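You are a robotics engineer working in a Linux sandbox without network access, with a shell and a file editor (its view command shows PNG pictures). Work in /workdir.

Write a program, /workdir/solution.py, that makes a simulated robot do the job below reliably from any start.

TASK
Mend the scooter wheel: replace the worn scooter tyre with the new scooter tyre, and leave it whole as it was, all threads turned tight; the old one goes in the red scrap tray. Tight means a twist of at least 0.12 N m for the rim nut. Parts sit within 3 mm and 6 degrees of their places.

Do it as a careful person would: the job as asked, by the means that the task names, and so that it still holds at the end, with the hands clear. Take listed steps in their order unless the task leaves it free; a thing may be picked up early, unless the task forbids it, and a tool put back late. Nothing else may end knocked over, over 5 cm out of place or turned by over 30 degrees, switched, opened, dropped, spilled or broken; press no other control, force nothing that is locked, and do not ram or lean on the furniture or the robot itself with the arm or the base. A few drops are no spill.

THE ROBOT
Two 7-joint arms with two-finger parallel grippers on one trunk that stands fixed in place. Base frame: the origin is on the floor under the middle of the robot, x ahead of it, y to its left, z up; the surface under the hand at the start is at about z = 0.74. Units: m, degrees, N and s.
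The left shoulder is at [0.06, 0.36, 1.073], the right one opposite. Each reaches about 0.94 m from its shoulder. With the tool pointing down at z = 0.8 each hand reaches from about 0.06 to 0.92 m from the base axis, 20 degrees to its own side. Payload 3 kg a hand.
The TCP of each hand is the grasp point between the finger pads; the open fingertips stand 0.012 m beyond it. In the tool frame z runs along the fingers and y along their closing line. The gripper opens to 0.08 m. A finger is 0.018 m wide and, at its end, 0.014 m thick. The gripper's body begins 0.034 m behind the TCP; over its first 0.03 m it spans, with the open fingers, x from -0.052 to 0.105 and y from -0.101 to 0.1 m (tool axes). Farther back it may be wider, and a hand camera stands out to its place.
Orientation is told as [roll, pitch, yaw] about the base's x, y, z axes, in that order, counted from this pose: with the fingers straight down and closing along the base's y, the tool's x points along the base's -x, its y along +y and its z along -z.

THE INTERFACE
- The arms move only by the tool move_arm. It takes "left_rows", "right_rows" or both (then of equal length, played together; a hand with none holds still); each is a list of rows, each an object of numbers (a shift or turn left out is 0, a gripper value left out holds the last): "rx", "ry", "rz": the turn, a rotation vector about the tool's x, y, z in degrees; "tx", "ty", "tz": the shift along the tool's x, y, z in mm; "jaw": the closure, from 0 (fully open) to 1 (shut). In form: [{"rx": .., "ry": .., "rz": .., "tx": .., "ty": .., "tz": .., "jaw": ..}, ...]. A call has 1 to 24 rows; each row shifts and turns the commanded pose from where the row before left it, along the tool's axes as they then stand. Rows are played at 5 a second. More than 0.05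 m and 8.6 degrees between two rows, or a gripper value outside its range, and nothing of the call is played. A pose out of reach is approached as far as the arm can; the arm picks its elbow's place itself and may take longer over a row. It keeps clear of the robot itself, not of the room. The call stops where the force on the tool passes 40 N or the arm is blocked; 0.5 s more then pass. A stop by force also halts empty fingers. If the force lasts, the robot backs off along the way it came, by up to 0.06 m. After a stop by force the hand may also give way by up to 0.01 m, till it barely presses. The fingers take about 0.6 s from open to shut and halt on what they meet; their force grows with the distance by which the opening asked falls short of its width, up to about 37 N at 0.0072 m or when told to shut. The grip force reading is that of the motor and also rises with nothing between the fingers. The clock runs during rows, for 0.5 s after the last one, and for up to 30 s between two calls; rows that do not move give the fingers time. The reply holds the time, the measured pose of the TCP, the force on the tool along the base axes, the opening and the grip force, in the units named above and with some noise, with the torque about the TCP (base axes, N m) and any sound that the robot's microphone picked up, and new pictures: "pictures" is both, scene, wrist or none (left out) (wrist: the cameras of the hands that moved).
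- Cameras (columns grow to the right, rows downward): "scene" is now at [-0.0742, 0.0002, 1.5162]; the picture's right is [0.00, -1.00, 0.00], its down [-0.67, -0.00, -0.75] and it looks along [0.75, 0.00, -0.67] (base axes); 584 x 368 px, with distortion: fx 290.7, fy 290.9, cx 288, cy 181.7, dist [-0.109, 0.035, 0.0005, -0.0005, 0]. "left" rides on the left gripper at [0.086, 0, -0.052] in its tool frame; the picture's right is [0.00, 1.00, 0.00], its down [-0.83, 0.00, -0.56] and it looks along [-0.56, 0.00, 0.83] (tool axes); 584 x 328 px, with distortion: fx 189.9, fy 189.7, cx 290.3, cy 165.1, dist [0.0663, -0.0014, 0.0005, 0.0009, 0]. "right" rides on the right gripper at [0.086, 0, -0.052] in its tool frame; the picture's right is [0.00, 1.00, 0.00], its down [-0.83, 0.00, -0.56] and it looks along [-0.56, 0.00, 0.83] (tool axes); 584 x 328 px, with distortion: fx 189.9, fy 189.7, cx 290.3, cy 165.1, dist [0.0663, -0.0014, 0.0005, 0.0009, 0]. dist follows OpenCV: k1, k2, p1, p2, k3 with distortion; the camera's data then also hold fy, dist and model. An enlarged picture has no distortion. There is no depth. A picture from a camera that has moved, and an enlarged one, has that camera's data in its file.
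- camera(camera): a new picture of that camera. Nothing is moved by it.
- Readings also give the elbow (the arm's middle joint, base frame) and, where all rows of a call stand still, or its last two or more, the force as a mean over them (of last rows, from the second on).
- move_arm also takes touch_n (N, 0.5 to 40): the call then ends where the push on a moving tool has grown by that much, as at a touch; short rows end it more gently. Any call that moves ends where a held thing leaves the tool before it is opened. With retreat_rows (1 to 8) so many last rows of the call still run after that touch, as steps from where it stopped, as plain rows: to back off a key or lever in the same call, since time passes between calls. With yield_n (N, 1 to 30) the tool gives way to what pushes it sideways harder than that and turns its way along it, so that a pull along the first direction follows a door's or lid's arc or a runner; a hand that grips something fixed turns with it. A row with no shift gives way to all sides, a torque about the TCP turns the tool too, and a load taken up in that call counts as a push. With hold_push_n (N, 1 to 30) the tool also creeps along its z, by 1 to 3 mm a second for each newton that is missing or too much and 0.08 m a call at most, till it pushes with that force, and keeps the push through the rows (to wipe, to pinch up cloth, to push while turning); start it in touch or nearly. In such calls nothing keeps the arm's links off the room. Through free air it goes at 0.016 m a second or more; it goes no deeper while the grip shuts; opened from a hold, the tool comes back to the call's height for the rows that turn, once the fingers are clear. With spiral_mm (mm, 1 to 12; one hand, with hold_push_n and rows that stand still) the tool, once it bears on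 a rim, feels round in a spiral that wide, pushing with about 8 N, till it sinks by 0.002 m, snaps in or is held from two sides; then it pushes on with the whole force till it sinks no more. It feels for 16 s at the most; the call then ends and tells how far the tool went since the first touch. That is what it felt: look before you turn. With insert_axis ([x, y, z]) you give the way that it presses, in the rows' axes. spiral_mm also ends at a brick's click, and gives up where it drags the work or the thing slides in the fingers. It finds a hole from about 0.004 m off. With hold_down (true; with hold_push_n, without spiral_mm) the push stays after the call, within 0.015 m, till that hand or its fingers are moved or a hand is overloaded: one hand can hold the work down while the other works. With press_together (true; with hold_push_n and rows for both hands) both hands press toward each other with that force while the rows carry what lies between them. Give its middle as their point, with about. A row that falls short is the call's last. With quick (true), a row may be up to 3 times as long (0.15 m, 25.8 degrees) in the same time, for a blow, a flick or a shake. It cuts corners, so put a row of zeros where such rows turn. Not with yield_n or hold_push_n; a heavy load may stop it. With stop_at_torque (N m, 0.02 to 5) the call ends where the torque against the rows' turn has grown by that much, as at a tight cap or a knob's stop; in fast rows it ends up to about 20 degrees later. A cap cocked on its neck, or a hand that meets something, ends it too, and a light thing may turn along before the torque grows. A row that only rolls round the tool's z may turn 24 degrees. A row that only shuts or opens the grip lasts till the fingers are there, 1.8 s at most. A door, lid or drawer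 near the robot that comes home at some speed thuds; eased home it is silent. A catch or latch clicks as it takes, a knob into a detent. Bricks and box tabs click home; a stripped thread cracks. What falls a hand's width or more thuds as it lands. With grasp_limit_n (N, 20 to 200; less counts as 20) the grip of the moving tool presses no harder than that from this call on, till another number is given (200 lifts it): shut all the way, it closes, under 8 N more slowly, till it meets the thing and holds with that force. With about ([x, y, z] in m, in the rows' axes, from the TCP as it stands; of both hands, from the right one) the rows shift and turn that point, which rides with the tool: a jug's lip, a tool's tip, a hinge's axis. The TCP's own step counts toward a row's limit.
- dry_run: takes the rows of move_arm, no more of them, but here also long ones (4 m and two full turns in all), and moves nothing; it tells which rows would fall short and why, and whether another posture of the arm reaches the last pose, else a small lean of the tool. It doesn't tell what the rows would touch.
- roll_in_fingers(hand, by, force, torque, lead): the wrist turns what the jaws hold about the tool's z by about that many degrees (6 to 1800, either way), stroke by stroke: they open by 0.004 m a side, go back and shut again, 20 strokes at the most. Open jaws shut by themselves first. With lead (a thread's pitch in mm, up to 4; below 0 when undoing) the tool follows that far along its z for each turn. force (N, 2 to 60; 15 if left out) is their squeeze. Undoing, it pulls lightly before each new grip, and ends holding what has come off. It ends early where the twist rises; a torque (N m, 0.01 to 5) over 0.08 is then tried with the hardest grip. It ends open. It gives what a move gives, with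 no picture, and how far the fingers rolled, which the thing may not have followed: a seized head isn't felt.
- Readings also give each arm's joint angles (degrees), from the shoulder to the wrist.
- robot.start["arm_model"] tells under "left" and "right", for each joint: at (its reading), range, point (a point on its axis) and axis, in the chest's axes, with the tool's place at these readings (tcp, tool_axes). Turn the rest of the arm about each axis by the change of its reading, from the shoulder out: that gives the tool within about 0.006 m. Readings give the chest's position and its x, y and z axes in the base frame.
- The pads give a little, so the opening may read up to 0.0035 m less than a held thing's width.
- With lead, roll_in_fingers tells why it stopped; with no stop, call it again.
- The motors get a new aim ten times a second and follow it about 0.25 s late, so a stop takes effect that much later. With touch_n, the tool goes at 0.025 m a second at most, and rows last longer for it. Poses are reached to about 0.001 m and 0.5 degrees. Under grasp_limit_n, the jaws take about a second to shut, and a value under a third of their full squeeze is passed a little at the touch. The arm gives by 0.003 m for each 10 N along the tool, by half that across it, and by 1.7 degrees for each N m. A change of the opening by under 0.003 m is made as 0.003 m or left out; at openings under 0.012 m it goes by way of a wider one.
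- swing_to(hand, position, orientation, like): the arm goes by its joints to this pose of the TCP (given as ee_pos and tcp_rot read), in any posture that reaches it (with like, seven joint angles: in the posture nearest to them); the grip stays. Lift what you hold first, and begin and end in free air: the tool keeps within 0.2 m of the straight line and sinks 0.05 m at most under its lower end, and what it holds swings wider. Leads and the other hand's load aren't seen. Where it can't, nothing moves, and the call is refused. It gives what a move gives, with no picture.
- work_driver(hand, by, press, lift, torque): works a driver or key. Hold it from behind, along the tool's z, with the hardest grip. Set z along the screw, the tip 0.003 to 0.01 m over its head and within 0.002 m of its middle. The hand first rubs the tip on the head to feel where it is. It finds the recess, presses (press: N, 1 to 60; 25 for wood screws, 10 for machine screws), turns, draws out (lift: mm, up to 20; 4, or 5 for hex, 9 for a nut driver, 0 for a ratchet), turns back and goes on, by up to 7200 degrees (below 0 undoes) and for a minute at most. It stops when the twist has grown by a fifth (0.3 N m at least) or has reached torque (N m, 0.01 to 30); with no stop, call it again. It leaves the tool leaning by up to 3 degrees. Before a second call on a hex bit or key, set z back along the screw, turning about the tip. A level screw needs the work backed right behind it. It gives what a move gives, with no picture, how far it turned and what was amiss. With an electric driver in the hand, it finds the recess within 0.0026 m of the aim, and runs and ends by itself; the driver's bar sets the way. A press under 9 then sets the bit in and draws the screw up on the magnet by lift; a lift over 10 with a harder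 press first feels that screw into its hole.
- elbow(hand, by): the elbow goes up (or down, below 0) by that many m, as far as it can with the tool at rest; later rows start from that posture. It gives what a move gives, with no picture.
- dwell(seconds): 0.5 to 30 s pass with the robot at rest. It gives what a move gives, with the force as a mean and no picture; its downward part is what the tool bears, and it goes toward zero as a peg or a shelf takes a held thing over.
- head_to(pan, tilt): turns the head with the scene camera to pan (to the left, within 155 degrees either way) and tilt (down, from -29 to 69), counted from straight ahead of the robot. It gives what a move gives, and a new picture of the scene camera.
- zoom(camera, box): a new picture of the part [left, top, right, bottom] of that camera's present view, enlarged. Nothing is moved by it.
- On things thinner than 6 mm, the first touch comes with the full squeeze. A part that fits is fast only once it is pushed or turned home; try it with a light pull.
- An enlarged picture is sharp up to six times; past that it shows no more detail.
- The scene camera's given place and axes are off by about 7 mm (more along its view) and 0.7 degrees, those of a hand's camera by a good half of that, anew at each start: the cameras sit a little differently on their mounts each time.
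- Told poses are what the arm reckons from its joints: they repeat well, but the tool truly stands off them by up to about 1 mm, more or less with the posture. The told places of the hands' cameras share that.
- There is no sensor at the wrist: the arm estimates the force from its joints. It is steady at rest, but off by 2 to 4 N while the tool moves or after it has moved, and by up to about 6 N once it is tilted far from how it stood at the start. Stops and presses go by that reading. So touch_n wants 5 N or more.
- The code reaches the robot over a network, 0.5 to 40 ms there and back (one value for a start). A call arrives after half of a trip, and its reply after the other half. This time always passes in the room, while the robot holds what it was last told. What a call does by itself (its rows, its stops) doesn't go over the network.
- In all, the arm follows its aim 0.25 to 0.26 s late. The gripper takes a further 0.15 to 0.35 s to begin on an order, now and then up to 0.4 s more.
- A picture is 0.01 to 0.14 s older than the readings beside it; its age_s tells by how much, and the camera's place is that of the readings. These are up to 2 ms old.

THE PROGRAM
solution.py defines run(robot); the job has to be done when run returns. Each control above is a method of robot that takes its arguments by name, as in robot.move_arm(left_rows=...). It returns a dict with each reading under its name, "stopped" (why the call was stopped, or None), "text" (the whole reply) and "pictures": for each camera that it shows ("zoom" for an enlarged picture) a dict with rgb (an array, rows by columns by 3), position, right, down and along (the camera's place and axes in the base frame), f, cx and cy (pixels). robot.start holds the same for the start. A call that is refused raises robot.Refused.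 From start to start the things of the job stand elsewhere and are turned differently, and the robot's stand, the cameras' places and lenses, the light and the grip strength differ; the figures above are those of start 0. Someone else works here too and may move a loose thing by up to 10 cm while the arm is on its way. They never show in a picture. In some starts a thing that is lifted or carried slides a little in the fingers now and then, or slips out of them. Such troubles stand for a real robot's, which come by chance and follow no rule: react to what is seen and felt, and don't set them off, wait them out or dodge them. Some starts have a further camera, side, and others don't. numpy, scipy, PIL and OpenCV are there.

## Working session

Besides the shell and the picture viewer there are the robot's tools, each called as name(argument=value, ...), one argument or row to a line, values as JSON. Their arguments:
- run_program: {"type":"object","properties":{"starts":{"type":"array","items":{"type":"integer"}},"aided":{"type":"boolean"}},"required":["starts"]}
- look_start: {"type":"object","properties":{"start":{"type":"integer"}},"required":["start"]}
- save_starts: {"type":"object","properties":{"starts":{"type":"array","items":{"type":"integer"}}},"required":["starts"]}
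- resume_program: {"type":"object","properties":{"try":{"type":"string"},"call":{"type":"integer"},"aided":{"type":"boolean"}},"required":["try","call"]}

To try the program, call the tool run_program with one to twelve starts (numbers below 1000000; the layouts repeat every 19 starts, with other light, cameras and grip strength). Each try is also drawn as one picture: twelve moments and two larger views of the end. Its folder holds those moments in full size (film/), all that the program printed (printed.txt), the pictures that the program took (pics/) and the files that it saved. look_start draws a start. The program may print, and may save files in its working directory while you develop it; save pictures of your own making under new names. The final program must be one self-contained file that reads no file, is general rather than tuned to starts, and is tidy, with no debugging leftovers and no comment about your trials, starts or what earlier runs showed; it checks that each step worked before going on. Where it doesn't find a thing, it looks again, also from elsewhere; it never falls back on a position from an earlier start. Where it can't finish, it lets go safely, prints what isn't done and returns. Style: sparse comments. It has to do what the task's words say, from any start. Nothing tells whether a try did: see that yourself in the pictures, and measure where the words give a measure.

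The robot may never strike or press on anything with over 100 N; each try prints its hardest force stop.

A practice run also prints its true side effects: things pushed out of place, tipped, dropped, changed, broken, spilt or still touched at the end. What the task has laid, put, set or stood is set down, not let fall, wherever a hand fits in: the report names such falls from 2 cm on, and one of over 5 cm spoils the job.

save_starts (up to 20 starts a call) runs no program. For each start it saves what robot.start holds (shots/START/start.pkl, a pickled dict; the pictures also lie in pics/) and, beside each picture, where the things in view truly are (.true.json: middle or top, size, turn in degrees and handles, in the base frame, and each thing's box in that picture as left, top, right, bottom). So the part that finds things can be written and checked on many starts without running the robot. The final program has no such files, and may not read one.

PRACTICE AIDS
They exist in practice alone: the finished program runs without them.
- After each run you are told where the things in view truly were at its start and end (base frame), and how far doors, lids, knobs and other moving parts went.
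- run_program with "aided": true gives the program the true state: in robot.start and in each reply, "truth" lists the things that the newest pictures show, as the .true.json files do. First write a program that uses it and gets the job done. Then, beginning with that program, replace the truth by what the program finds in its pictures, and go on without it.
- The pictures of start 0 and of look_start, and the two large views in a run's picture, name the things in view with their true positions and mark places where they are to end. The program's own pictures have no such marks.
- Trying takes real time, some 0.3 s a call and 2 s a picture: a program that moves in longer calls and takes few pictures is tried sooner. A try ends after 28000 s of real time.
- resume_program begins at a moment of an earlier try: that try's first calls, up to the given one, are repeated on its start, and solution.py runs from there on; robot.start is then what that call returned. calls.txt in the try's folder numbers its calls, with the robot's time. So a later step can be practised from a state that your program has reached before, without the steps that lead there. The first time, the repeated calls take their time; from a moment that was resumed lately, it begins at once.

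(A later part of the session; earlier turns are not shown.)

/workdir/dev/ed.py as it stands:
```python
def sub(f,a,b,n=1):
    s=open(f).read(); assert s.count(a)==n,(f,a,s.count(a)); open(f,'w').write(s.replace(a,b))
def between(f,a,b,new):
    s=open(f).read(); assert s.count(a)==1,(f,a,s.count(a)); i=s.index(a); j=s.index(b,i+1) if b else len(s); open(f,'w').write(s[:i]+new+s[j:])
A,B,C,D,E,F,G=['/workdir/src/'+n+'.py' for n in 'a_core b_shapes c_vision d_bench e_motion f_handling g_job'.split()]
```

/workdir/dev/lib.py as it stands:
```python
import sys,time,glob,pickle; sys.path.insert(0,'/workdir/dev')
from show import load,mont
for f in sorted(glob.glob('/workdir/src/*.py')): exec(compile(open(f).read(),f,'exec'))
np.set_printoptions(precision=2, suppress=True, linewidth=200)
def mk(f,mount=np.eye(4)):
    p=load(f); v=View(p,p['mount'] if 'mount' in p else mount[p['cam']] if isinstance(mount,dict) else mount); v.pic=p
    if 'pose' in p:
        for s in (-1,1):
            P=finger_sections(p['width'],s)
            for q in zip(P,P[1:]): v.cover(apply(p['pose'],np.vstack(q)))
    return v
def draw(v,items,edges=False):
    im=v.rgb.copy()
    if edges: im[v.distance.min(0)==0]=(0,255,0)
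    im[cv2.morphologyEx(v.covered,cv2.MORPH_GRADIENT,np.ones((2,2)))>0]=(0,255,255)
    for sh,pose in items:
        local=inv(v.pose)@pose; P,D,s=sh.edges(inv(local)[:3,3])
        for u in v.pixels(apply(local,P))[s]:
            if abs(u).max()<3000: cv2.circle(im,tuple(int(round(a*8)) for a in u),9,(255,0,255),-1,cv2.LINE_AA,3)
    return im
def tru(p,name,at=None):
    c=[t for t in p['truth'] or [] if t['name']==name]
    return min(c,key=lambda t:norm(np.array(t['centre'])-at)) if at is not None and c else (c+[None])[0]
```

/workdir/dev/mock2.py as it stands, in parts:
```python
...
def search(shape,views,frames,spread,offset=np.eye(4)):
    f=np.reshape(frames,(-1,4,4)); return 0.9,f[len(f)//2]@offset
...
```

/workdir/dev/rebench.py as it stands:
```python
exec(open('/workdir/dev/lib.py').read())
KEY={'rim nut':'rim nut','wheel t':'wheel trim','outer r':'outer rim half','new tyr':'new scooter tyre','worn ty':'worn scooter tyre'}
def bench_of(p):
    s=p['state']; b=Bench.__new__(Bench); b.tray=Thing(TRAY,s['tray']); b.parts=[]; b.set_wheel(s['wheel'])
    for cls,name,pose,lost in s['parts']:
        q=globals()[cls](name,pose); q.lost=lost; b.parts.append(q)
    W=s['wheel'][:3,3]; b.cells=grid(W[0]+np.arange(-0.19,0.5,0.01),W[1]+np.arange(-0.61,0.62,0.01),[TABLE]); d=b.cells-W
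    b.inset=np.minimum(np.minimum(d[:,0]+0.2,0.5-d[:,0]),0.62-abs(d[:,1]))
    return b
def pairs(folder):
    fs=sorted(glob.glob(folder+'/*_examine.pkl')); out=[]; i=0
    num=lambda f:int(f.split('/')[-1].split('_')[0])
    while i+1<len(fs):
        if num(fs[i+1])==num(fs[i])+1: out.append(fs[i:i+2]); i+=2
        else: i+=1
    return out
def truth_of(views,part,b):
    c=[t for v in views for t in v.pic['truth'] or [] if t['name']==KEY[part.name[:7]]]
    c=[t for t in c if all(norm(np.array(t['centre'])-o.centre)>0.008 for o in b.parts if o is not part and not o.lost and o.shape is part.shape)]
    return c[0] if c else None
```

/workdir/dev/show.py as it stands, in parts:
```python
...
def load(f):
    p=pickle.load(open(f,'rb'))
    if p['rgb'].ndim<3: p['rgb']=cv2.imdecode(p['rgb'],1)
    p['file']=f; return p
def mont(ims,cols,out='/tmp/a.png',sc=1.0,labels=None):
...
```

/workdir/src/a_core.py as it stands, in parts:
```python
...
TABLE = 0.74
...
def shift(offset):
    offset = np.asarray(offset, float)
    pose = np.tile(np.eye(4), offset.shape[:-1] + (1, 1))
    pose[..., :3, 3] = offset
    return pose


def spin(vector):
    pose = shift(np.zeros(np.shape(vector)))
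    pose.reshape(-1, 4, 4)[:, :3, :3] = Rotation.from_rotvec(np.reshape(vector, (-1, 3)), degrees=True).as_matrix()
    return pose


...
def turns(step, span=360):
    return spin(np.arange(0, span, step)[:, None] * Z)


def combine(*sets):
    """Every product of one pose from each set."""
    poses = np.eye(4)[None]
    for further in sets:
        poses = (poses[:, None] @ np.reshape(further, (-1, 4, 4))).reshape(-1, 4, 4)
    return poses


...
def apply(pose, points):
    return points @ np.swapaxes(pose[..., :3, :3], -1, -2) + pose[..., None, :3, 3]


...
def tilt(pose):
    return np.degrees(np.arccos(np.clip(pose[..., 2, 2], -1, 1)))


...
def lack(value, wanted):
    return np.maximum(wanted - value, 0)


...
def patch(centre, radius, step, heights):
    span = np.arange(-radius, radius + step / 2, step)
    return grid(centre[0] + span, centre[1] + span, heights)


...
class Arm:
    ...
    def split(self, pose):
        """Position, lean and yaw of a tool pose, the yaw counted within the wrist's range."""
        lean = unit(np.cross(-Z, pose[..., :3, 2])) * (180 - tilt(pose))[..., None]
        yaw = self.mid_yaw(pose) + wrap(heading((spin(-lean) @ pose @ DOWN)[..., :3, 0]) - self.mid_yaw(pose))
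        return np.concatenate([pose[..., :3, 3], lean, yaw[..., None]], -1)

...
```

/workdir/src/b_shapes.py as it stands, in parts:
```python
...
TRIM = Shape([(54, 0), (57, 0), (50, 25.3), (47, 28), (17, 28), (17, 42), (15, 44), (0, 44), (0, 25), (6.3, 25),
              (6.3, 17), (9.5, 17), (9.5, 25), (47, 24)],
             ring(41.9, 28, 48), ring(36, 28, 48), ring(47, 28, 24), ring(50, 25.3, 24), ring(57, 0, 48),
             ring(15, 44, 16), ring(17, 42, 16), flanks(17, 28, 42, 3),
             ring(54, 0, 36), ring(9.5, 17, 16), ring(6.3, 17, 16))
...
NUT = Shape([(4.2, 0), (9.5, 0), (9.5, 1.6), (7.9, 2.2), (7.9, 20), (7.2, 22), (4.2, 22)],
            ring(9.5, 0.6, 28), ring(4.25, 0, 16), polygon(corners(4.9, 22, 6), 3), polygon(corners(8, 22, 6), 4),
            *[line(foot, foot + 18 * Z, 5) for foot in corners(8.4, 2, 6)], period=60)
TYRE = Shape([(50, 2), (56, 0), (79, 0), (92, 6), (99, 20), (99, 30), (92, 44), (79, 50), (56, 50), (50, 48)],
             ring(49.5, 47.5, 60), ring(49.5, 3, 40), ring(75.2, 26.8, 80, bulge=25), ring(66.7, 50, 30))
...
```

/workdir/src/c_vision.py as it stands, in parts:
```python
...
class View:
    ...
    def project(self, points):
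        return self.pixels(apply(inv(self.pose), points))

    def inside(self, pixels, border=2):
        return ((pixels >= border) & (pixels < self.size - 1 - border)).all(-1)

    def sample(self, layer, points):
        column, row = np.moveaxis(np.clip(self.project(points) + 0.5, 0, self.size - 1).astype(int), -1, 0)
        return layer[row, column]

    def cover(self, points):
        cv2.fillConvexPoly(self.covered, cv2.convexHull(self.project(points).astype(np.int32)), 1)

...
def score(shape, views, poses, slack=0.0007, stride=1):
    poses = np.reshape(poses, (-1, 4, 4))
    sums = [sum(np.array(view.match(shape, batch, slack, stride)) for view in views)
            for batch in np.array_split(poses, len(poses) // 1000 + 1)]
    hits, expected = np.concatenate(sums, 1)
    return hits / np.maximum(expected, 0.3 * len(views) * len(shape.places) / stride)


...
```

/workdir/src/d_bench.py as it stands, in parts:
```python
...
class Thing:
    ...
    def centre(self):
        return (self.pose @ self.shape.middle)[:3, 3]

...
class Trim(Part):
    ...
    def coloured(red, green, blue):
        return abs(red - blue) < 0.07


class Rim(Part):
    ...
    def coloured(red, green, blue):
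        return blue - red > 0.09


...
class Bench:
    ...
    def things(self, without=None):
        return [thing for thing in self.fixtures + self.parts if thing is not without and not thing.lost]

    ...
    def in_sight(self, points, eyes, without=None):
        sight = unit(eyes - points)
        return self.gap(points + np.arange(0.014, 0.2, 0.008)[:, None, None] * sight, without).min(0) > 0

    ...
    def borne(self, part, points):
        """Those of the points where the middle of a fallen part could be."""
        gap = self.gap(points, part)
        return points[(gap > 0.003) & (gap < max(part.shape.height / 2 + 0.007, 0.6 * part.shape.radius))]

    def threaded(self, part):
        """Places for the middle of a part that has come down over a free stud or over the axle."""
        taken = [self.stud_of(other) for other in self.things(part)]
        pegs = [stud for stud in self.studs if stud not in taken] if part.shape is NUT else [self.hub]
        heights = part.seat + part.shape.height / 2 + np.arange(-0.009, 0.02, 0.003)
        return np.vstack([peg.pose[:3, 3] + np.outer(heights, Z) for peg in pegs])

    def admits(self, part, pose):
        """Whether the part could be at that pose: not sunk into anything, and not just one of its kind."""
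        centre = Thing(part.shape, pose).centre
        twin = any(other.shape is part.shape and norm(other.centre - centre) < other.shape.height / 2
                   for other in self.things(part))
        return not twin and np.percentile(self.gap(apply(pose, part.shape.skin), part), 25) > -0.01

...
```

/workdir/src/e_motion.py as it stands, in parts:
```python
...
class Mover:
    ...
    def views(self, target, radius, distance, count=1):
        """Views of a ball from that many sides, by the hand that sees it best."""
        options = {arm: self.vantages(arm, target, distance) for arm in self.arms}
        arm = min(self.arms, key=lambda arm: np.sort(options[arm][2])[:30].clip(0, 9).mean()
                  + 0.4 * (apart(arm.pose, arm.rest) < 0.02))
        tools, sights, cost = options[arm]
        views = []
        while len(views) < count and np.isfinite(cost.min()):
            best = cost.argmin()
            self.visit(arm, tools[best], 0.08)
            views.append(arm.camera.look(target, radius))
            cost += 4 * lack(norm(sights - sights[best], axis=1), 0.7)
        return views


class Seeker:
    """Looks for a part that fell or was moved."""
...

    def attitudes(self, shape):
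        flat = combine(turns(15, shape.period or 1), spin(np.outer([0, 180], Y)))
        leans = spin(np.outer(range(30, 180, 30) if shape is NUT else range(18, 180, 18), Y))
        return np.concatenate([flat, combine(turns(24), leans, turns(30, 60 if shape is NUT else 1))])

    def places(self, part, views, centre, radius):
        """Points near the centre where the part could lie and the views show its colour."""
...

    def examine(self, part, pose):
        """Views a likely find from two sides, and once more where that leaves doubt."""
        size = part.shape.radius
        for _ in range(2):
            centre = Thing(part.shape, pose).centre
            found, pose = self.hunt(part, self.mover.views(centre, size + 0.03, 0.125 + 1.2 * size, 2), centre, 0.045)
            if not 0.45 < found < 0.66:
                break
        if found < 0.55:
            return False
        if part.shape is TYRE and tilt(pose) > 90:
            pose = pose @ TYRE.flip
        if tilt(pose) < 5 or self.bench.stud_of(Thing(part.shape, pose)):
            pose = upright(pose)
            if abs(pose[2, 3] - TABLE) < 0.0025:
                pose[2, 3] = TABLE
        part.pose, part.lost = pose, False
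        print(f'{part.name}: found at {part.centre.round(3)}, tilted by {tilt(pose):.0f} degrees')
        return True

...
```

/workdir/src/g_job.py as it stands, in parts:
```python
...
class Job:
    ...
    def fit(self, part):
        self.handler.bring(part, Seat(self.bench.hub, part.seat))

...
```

```bash
cd /workdir && cat > /tmp/t.py <<'E'
exec(open('/workdir/dev/rebench.py').read())
ims=[]
for f in ('097','098','099'):
    v=mk(glob.glob('runs/019_start79/%s_*'%f)[0]); b=bench_of(v.pic); part=[q for q in b.parts if q.name=='new tyre'][0]
    s=Seeker(None,b); c=v.pic['centre']; places,step=s.places(part,[v],c,0.18); print(len(places),places.min(0),places.max(0))
    shape=TYRE; spread=(500*step,)*3+(8,8,0)
    first = search(shape, [v], combine(shift(places), s.attitudes(shape)), spread, inv(shape.middle))
    t=tru(v.pic,'new scooter tyre'); T=shift(np.array(t['centre'])-0.025*Z)
    print(first[0],(first[1]@shape.middle)[:3,3],tilt(first[1]),b.admits(part,first[1]),t['centre'],score(TYRE,[v],T))
    ims.append(draw(v,[(TYRE,first[1])]))
mont(ims,2)
E
python3 /tmp/t.py
```

```text
2510 [0.64 0.13 0.75] [0.99 0.77 0.87]
0.6893171803319683 [0.7  0.47 0.76] 133.8548191969776 False [0.808, 0.585, 0.765] [0.87]
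2510 [0.54 0.13 0.75] [0.9  0.83 0.84]
0.951808184308398 [0.57 0.64 0.77] 89.68899487205351 False [0.808, 0.585, 0.765] [0.82]
2510 [0.72 0.13 0.75] [1.07 0.68 0.87]
0.8335681496020837 [0.81 0.59 0.77] 179.20966365932367 True [0.808, 0.585, 0.765] [0.86]
```

View /tmp/a.png

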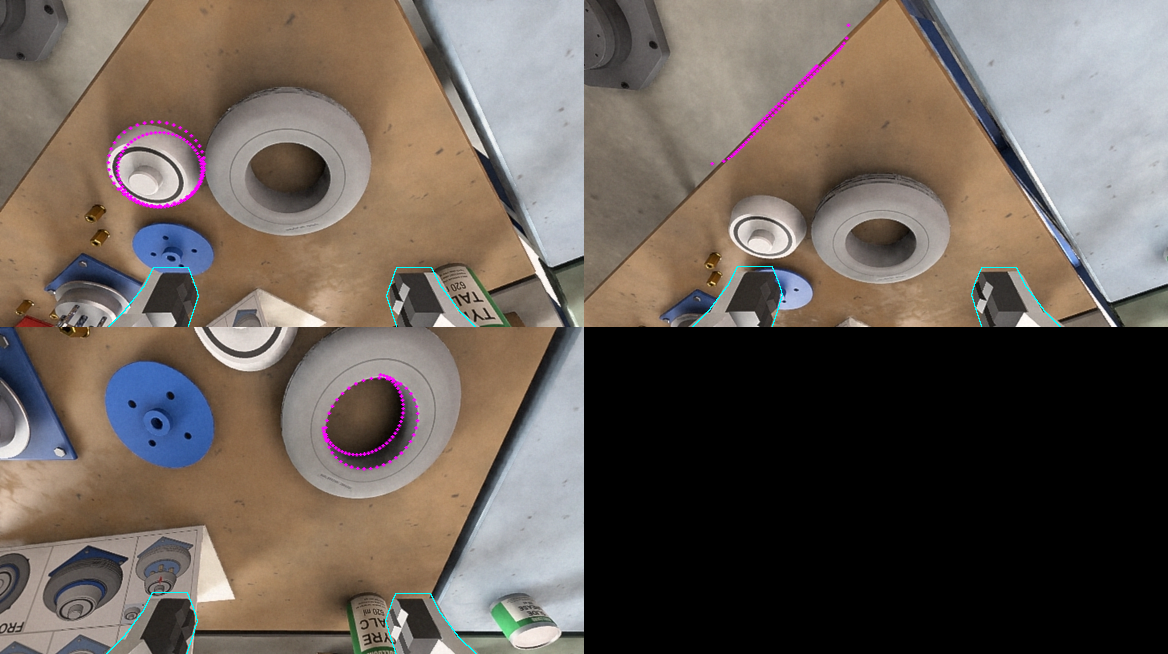

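```bash
cd /workdir && cp -r src dev/src_v1 && cat > /tmp/e.py <<'E'
exec(open('/workdir/dev/ed.py').read())
between(E,"    def attitudes(self, shape):","    def examine(self, part, pose):",'''    def guesses(self, shape, places):
        """Poses for the middle of a part at the places, turned every way that keeps it out of the table."""
        flat = combine(turns(15, shape.period or 1), spin(np.outer([0, 180], Y)))
        leans = spin(np.outer(range(30, 180, 30) if shape is NUT else range(18, 180, 18), Y))
        turned = np.concatenate([flat, combine(turns(24), leans, turns(30, 60 if shape is NUT else 1))])
        if shape is TYRE:
            turned = turned[tilt(turned) < 80]
        lowest = places[:, 2:] + apply(turned @ inv(shape.middle), shape.skin)[..., 2].min(1)
        return combine(shift(places), turned)[lowest.ravel() > TABLE - 0.008]

    def places(self, part, views, centre, radius, step):
        """Points near the centre where the part could lie and the views show its colour."""
        points = patch(centre, radius, step, np.arange(TABLE + 0.008, TABLE + 0.14, step))
        votes, enough = np.zeros(len(points)), 0.06 if part.shape is NUT else 0.3
        for view in views:
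            blur = max(1.0, 0.35 * part.shape.radius * view.focal[0] / norm(centre - view.pose[:3, 3]))
            share = np.float32(part.coloured(*cv2.split(view.tint)) & (view.covered == 0))
            share = cv2.GaussianBlur(share, (0, 0), blur)
            votes += view.inside(view.project(points)) & (view.sample(share, points) > enough)
        for needed in range(len(views), 0, -1):
            places = self.bench.borne(part, points[votes >= needed])
            if len(places):
                break
        return np.vstack([np.random.default_rng(0).permutation(places)[:2500], self.bench.threaded(part)])

    def hunt(self, part, views, centre, radius):
        """The best (score, pose) for the part near the centre, however it lies."""
        shape, to_foot = part.shape, inv(part.shape.middle)
        if not views:
            return 0.0, None
        for view, twin in itertools.product(views, self.bench.things(part)):
            if twin.shape is shape is NUT:
                view.cover(twin.centre + 1.15 * (apply(twin.pose, NUT.skin) - twin.centre))
        step = 0.003 if shape is NUT else 0.009
        places = self.places(part, views, centre, radius, step)
        spread = np.array((500 * step,) * 3 + (8, 8, 20 if shape.period else 0))
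        standing = combine(shift(places * (X + Y) + TABLE * Z), turns(30, shape.period or 1))
        fits = [search(shape, views, self.guesses(shape, places), spread, to_foot),
                search(shape, views, standing, spread * (1, 1, 0, 0, 0, 1))]
        for side in [np.eye(4)] if shape is TYRE else [np.eye(4), shape.flip]:
            fits.append(search(shape, views, fits[0][1] @ side @ shape.middle, 1.5 * spread, to_foot))
        return max((fit for fit in fits if self.bench.admits(part, fit[1])), key=itemgetter(0), default=(0.0, None))

''')
sub(E,'''        if part.shape is TYRE and tilt(pose) > 90:
            pose = pose @ TYRE.flip
''','')
E
python3 /tmp/e.py; cat > dev/rehunt.py <<'E'
# re-run the hunts of a run offline: rehunt.py RUN part-of-4 kinds
exec(open('/workdir/dev/rebench.py').read())
import re,collections
out=[]
for d in sorted(glob.glob(f'runs/{sys.argv[1]}_*'))[int(sys.argv[2])::2]:
    for l in open(d+'/log.txt'):
        m=re.search(r'hunt #(\d+) n([12]) at \[(.*?)\] -> ([\d.]+)',l)
        if not m: continue
        n=int(m[1]); k=int(m[2]); V=[mk(glob.glob(f'{d}/{i:03d}_*.pkl')[0]) for i in range(n-k+1,n+1)]
        b=bench_of(V[0].pic); lost=[p for p in b.parts if p.lost]
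        if len(lost)!=1:
            if 'start85' in d and n>20: lost=[p for p in lost if p.shape is NUT]
            else: continue
        part=lost[0]
        if 'start78' in d and part.shape is TRIM and n>40: continue
        at=V[0].pic['centre']; s,pose=Seeker(None,b).hunt(part,V,at,0.18 if k==1 else 0.045); t=truth_of(V,part,b)
        c=Thing(part.shape,pose).centre if pose is not None else at+9
        kind='absent' if t is None or norm((at-t['centre'])[:2])>(.04 if k==2 else .17) else 'good' if norm(c-t['centre'])<(.003 if k==2 else .025) and (k==1 or abs(tilt(pose)-t['tilt'])<10) else 'wrong'
        out.append((type(part).__name__,k,kind,round(float(s),2),float(m[4]),f'{d[14:]}#{n}'))
pickle.dump(out,open(f'/tmp/rehunt{sys.argv[2]}.pkl','wb'))
E
cat > dev/rehunt_show.py <<'E'
import pickle,collections,numpy as np
R=collections.defaultdict(list)
for i in (0,1):
    for r in pickle.load(open(f'/tmp/rehunt{i}.pkl','rb')): R[r[:3]].append(r[3:])
for k,v in sorted(R.items()):
    v.sort(); print(k,len(v),np.percentile([a[0] for a in v],[0,10,50,90,100]).round(2),v[:3] if k[2]=='good' else v[-(8 if k[2]=='wrong' else 4):])
E
export OMP_NUM_THREADS=1 OPENBLAS_NUM_THREADS=1; (python3 dev/rehunt.py 019 0 & python3 dev/rehunt.py 019 1; wait); python3 dev/rehunt_show.py
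```

```text
('Nut', 1, 'absent') 10 [0.   0.4  0.59 0.71 0.72] [(0.64, 0.53, '85#44'), (0.68, 0.68, '86#63'), (0.71, 0.71, '85#35'), (0.72, 0.66, '85#47')]
('Nut', 1, 'good') 77 [0.44 0.67 0.75 0.83 0.93] [(0.44, 0.57, '84#50'), (0.57, 0.57, '80#65'), (0.57, 0.57, '86#117')]
('Nut', 1, 'wrong') 10 [0.5  0.56 0.74 0.83 0.88] [(0.7, 0.7, '82#33'), (0.71, 0.71, '82#41'), (0.72, 0.64, '79#51'), (0.75, 0.75, '77#31'), (0.76, 0.76, '84#56'), (0.81, 0.75, '84#72'), (0.82, 0.82, '86#45'), (0.88, 0.82, '82#79')]
('Nut', 2, 'absent') 19 [0.   0.   0.33 0.7  0.8 ] [(0.66, 0.66, '77#33'), (0.7, 0.67, '79#53'), (0.71, 0.69, '82#31'), (0.8, 0.8, '86#91')]
('Nut', 2, 'good') 76 [0.58 0.69 0.79 0.84 0.87] [(0.58, 0.58, '79#93'), (0.59, 0.59, '79#144'), (0.63, 0.63, '79#95')]
('Nut', 2, 'wrong') 4 [0.64 0.66 0.72 0.79 0.81] [(0.64, 0.64, '79#142'), (0.69, 0.69, '79#137'), (0.75, 0.77, '86#47'), (0.81, 0.81, '82#35')]
('Rim', 1, 'good') 10 [0.63 0.73 0.88 0.9  0.91] [(0.63, 0.63, '84#76'), (0.74, 0.72, '80#81'), (0.85, 0.84, '86#67')]
('Rim', 1, 'wrong') 2 [0.41 0.43 0.5  0.56 0.58] [(0.41, 0.41, '79#60'), (0.58, 0.62, '80#78')]
('Rim', 2, 'absent') 2 [0.34 0.34 0.34 0.35 0.35] [(0.34, 0.34, '80#80'), (0.35, 0.35, '79#62')]
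('Rim', 2, 'good') 10 [0.64 0.74 0.81 0.85 0.86] [(0.64, 0.64, '84#78'), (0.75, 0.75, '80#83'), (0.78, 0.78, '80#106')]
('Rim', 2, 'wrong') 1 [0.57 0.57 0.57 0.57 0.57] [(0.57, 0.57, '84#80')]
('Trim', 1, 'absent') 2 [0.55 0.56 0.6  0.63 0.64] [(0.55, 0.55, '78#37'), (0.64, 0.81, '78#34')]
('Trim', 1, 'good') 12 [0.61 0.73 0.81 0.84 0.87] [(0.61, 0.61, '82#20'), (0.73, 0.7, '79#19'), (0.74, 0.75, '77#19')]
('Trim', 1, 'wrong') 7 [0.42 0.47 0.56 0.62 0.64] [(0.42, 0.47, '80#19'), (0.5, 0.5, '78#31'), (0.53, 0.52, '78#22'), (0.56, 0.65, '78#28'), (0.57, 0.57, '78#19'), (0.61, 0.61, '78#25'), (0.64, 0.66, '78#40')]
('Trim', 2, 'absent') 8 [0.18 0.22 0.3  0.37 0.41] [(0.31, 0.31, '78#24'), (0.31, 0.31, '78#39'), (0.35, 0.35, '78#33'), (0.41, 0.41, '80#21')]
('Trim', 2, 'good') 12 [0.76 0.76 0.81 0.85 0.85] [(0.76, 0.76, '80#24'), (0.76, 0.77, '80#164'), (0.77, 0.77, '80#168')]
('Tyre', 1, 'good') 7 [0.74 0.79 0.89 0.9  0.91] [(0.74, 0.75, '79#71'), (0.82, 0.87, '84#87'), (0.88, 0.0, '79#98')]
('Tyre', 1, 'wrong') 1 [0.39 0.39 0.39 0.39 0.39] [(0.39, 0.0, '79#70')]
('Tyre', 2, 'good') 5 [0.68 0.72 0.79 0.88 0.88] [(0.68, 0.68, '79#73'), (0.78, 0.78, '80#95'), (0.79, 0.83, '84#89')]
```

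```bash
cd /workdir && cat > dev/seehunt.py <<'E'
# seehunt.py RUN "start:n[,n]" ...
exec(open('/workdir/dev/rebench.py').read())
ims=[];labels=[]
for a in sys.argv[2:]:
    s,ns=a.split(':'); V=[mk(glob.glob(f'runs/{sys.argv[1]}_start{s}/{int(n):03d}_*')[0]) for n in ns.split(',')]
    b=bench_of(V[0].pic); part=[p for p in b.parts if p.lost][-1]
    sc,pose=Seeker(None,b).hunt(part,V,V[0].pic['centre'],0.18 if len(V)==1 else 0.045); t=truth_of(V,part,b)
    print(a,part.name,round(sc,2),pose is not None and (Thing(part.shape,pose).centre.round(3).tolist(),tilt(pose).round()),t and (t['centre'],t['tilt']))
    for v in V:
        im=draw(v,[(part.shape,pose)] if pose is not None else [])
        if t: cv2.circle(im,tuple(int(x) for x in v.project(np.array([t['centre']]))[0]),25,(0,255,0),1)
        ims.append(im); labels.append(a)
mont(ims,3,sc=0.7,labels=labels)
E
python3 dev/seehunt.py 019 85:35 85:47 85:50,51 82:33 82:41 77:31 84:56 82:79 86:45 79:70
```

```text
85:35 rim nut 2 0.71 ([0.768, 0.111, 0.857], np.float64(155.0)) None
85:47 rim nut 2 0.72 ([0.807, 0.161, 0.836], np.float64(126.0)) ([0.665, 0.361, 0.749], 92)
85:50,51 rim nut 2 0.49 ([0.764, 0.104, 0.856], np.float64(97.0)) None
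82:33 rim nut 1 0.7 ([0.779, 0.076, 0.798], np.float64(150.0)) ([0.764, 0.104, 0.843], 0)
82:41 rim nut 2 0.71 ([0.693, 0.076, 0.803], np.float64(120.0)) ([0.691, 0.123, 0.83], 109)
77:31 rim nut 1 0.75 ([0.78, 0.084, 0.811], np.float64(88.0)) ([0.76, 0.128, 0.835], 0)
84:56 rim nut 3 0.76 ([0.78, 0.032, 0.804], np.float64(171.0)) ([0.766, 0.038, 0.835], 0)
82:79 rim nut 4 0.88 ([0.735, 0.102, 0.808], np.float64(91.0)) ([0.74, 0.139, 0.835], 0)
86:45 rim nut 3 0.82 ([0.822, 0.203, 0.748], np.float64(90.0)) ([0.795, 0.221, 0.749], 96)
79:70 worn tyre 0.39 ([0.816, 0.161, 0.765], np.float64(0.0)) ([0.79, 0.13, 0.795], 0)
```

View /tmp/a.png

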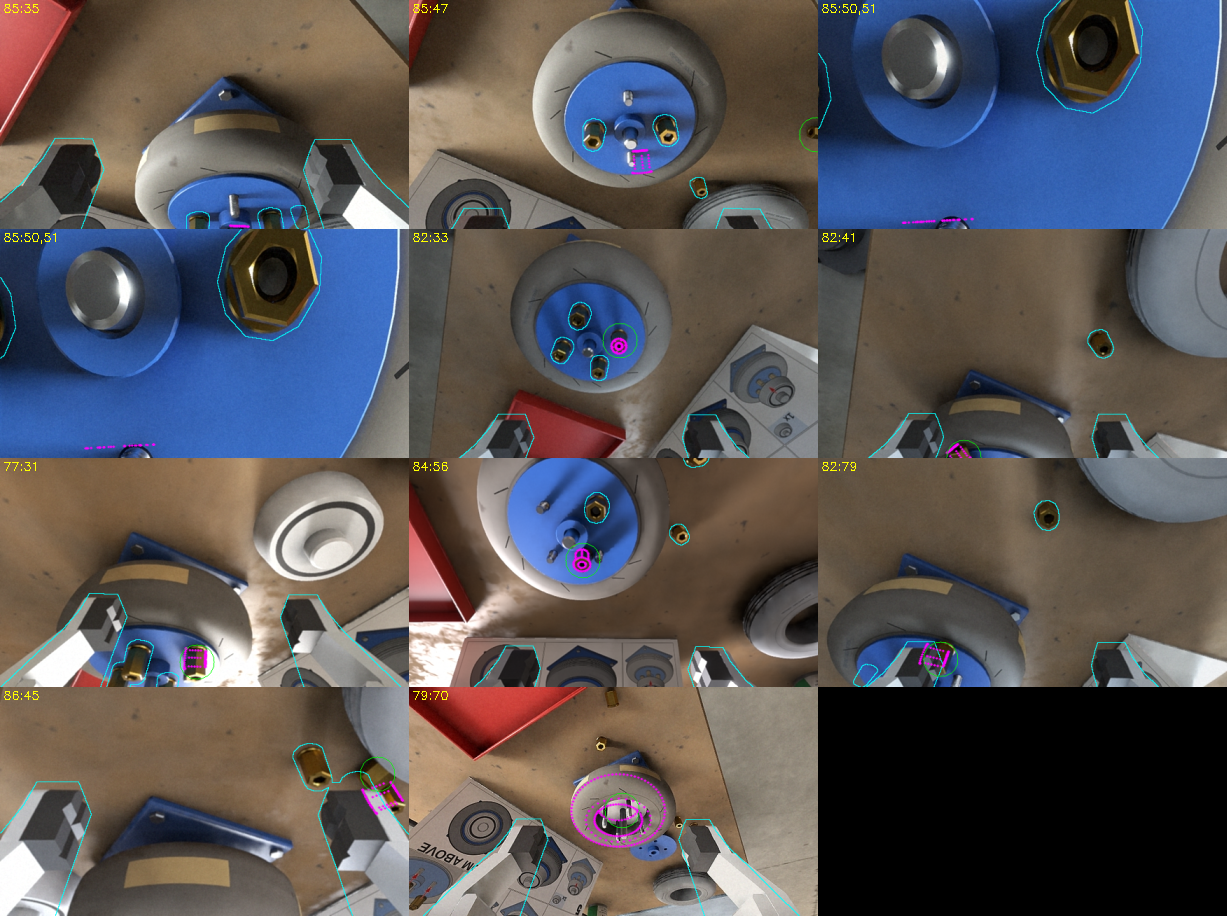

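```bash
cd /workdir && cat > /tmp/e.py <<'E'
exec(open('/workdir/dev/ed.py').read())
between(E,"    def places(self, part, views, centre, radius, step):","    def examine(self, part, pose):",'''    def tinted(self, part, view, points):
        """Whether the view has the part's colour round each point."""
        blur = max(1.0, 0.35 * part.shape.radius * view.focal[0] / norm(points.mean(0) - view.pose[:3, 3]))
        share = np.float32(part.coloured(*cv2.split(view.tint)) & (view.covered == 0))
        share = view.sample(cv2.GaussianBlur(share, (0, 0), blur), points)
        return view.inside(view.project(points)) & (share > (0.06 if part.shape is NUT else 0.3))

    def places(self, part, views, points):
        """Those of the points, and of its places on the wheel, where the views may be showing the part."""
        points = self.bench.borne(part, points[np.any([self.tinted(part, view, points) for view in views], axis=0)])
        points = np.vstack([self.bench.threaded(part), np.random.default_rng(0).permutation(points)[:20000]])
        votes = sum(self.tinted(part, view, points)
                    & (part.shape is not NUT or self.bench.in_sight(points, view.pose[:3, 3])) for view in views)
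        return points[votes >= max(votes.max(), 1)][:2500]

    def hunt(self, part, views, centre, radius):
        """The best (score, pose) for the part near the centre, however it lies."""
        shape, to_foot = part.shape, inv(part.shape.middle)
        for view, twin in itertools.product(views, self.bench.things(part)):
            if twin.shape is shape is NUT:
                view.cover(twin.centre + 1.15 * (apply(twin.pose, NUT.skin) - twin.centre))
        step = 0.003 if shape is NUT else 0.009
        places = views and self.places(part, views, patch(centre, radius, step, TABLE + np.arange(0.008, 0.14, step)))
        if not len(places):
            return 0.0, None
        spread = np.array((500 * step,) * 3 + (8, 8, 20 if shape.period else 0))
        standing = combine(shift(places * (X + Y) + TABLE * Z), turns(30, shape.period or 1))
        fits = [search(shape, views, self.guesses(shape, places), spread, to_foot),
                search(shape, views, standing, spread * (1, 1, 0, 0, 0, 1))]
        for side in [np.eye(4)] if shape is TYRE else [np.eye(4), shape.flip]:
            fits.append(search(shape, views, fits[0][1] @ side @ shape.middle, 1.5 * spread, to_foot))
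        return max((fit for fit in fits if self.bench.admits(part, fit[1])), key=itemgetter(0), default=(0.0, None))

''')
sub(E,"        return combine(shift(places), turned)[lowest.ravel() > TABLE - 0.008]","        return combine(shift(places), turned)[lowest.ravel() >= min(TABLE - 0.008, lowest.max())]")
sub(D,"np.arange(0.014, 0.2, 0.008)[:, None, None]","np.geomspace(0.014, 0.2, 28)[:, None, None]")
sub(E,'''            cost += 4 * lack(norm(sights - sights[best], axis=1), 0.7)
''','''            difference = norm(sights - sights[best], axis=1)
            cost += np.where(difference < 0.15, np.inf, 4 * lack(difference, 0.7))
''')
E
python3 /tmp/e.py; export OMP_NUM_THREADS=1 OPENBLAS_NUM_THREADS=1; time (python3 dev/rehunt.py 019 0 & python3 dev/rehunt.py 019 1; wait); python3 dev/rehunt_show.py
```

```text
('Nut', 1, 'absent') 10 [0.   0.   0.   0.07 0.68] [(0.0, 0.66, '85#47'), (0.0, 0.69, '85#29'), (0.0, 0.71, '85#35'), (0.68, 0.68, '86#63')]
('Nut', 1, 'good') 82 [0.43 0.67 0.75 0.83 0.93] [(0.43, 0.5, '82#29'), (0.52, 0.57, '77#28'), (0.57, 0.57, '86#117')]
('Nut', 1, 'wrong') 5 [0.   0.   0.71 0.79 0.82] [(0.0, 0.57, '80#65'), (0.0, 0.57, '84#50'), (0.71, 0.64, '79#51'), (0.75, 0.76, '84#56'), (0.82, 0.82, '86#45')]
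('Nut', 2, 'absent') 19 [0.  0.  0.  0.7 0.8] [(0.66, 0.66, '77#33'), (0.7, 0.67, '79#53'), (0.71, 0.69, '82#31'), (0.8, 0.8, '86#91')]
('Nut', 2, 'good') 76 [0.58 0.69 0.79 0.84 0.87] [(0.58, 0.58, '79#93'), (0.59, 0.59, '79#144'), (0.63, 0.63, '79#95')]
('Nut', 2, 'wrong') 4 [0.64 0.66 0.72 0.79 0.81] [(0.64, 0.64, '79#142'), (0.69, 0.69, '79#137'), (0.75, 0.77, '86#47'), (0.81, 0.81, '82#35')]
('Rim', 1, 'good') 11 [0.63 0.74 0.87 0.9  0.9 ] [(0.63, 0.63, '84#76'), (0.74, 0.72, '80#81'), (0.75, 0.41, '79#60')]
('Rim', 1, 'wrong') 1 [0.4 0.4 0.4 0.4 0.4] [(0.4, 0.62, '80#78')]
('Rim', 2, 'absent') 2 [0.   0.03 0.17 0.31 0.34] [(0.0, 0.35, '79#62'), (0.34, 0.34, '80#80')]
('Rim', 2, 'good') 10 [0.64 0.74 0.81 0.85 0.86] [(0.64, 0.64, '84#78'), (0.75, 0.75, '80#83'), (0.78, 0.78, '80#106')]
('Rim', 2, 'wrong') 1 [0.57 0.57 0.57 0.57 0.57] [(0.57, 0.57, '84#80')]
('Trim', 1, 'absent') 2 [0.37 0.4  0.5  0.61 0.64] [(0.37, 0.55, '78#37'), (0.64, 0.81, '78#34')]
('Trim', 1, 'good') 12 [0.61 0.73 0.82 0.84 0.85] [(0.61, 0.61, '82#20'), (0.73, 0.7, '79#19'), (0.74, 0.75, '77#19')]
('Trim', 1, 'wrong') 7 [0.42 0.43 0.56 0.64 0.66] [(0.42, 0.52, '78#22'), (0.43, 0.5, '78#31'), (0.5, 0.47, '80#19'), (0.56, 0.65, '78#28'), (0.57, 0.57, '78#19'), (0.62, 0.61, '78#25'), (0.66, 0.66, '78#40')]
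('Trim', 2, 'absent') 8 [0.18 0.22 0.28 0.4  0.41] [(0.28, 0.31, '78#24'), (0.3, 0.3, '78#30'), (0.4, 0.35, '78#33'), (0.41, 0.41, '80#21')]
('Trim', 2, 'good') 12 [0.76 0.77 0.81 0.85 0.85] [(0.76, 0.76, '80#24'), (0.77, 0.77, '80#164'), (0.77, 0.77, '80#168')]
('Tyre', 1, 'good') 7 [0.75 0.8  0.89 0.91 0.91] [(0.75, 0.75, '79#71'), (0.83, 0.87, '84#87'), (0.88, 0.0, '79#98')]
('Tyre', 1, 'wrong') 1 [0.73 0.73 0.73 0.73 0.73] [(0.73, 0.0, '79#70')]
('Tyre', 2, 'good') 5 [0.68 0.72 0.79 0.88 0.88] [(0.68, 0.68, '79#73'), (0.78, 0.78, '80#95'), (0.79, 0.83, '84#89')]
real	7m52.705s
user	11m4.283s
sys	0m1.912s
```

```bash
cd /workdir && python3 dev/seehunt.py 019 80:65 84:50 86:63 79:141,142 82:34,35 84:79,80 79:52,53 80:19
```

```text
80:65 rim nut 4 0.0 False ([0.716, 0.054, 0.843], 0)
84:50 rim nut 3 0.0 False ([0.766, 0.038, 0.835], 0)
86:63 rim nut 4 0.68 ([0.639, 0.31, 0.754], np.float64(4.0)) ([0.795, 0.221, 0.749], 96)
79:141,142 rim nut 3 0.64 ([0.709, -0.028, 0.752], np.float64(100.0)) ([0.709, -0.027, 0.749], 96)
82:34,35 rim nut 1 0.81 ([0.765, 0.103, 0.847], np.float64(3.0)) ([0.764, 0.104, 0.843], 0)
84:79,80 outer rim half 0.57 ([0.739, 0.029, 0.824], np.float64(2.0)) ([0.74, 0.031, 0.822], 0)
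79:52,53 rim nut 4 0.7 ([0.731, 0.006, 0.75], np.float64(90.0)) ([0.731, 0.004, 0.749], 92)
80:19 wheel trim 0.5 ([0.919, 0.054, 0.845], np.float64(20.0)) ([0.74, 0.03, 0.853], 0)
```

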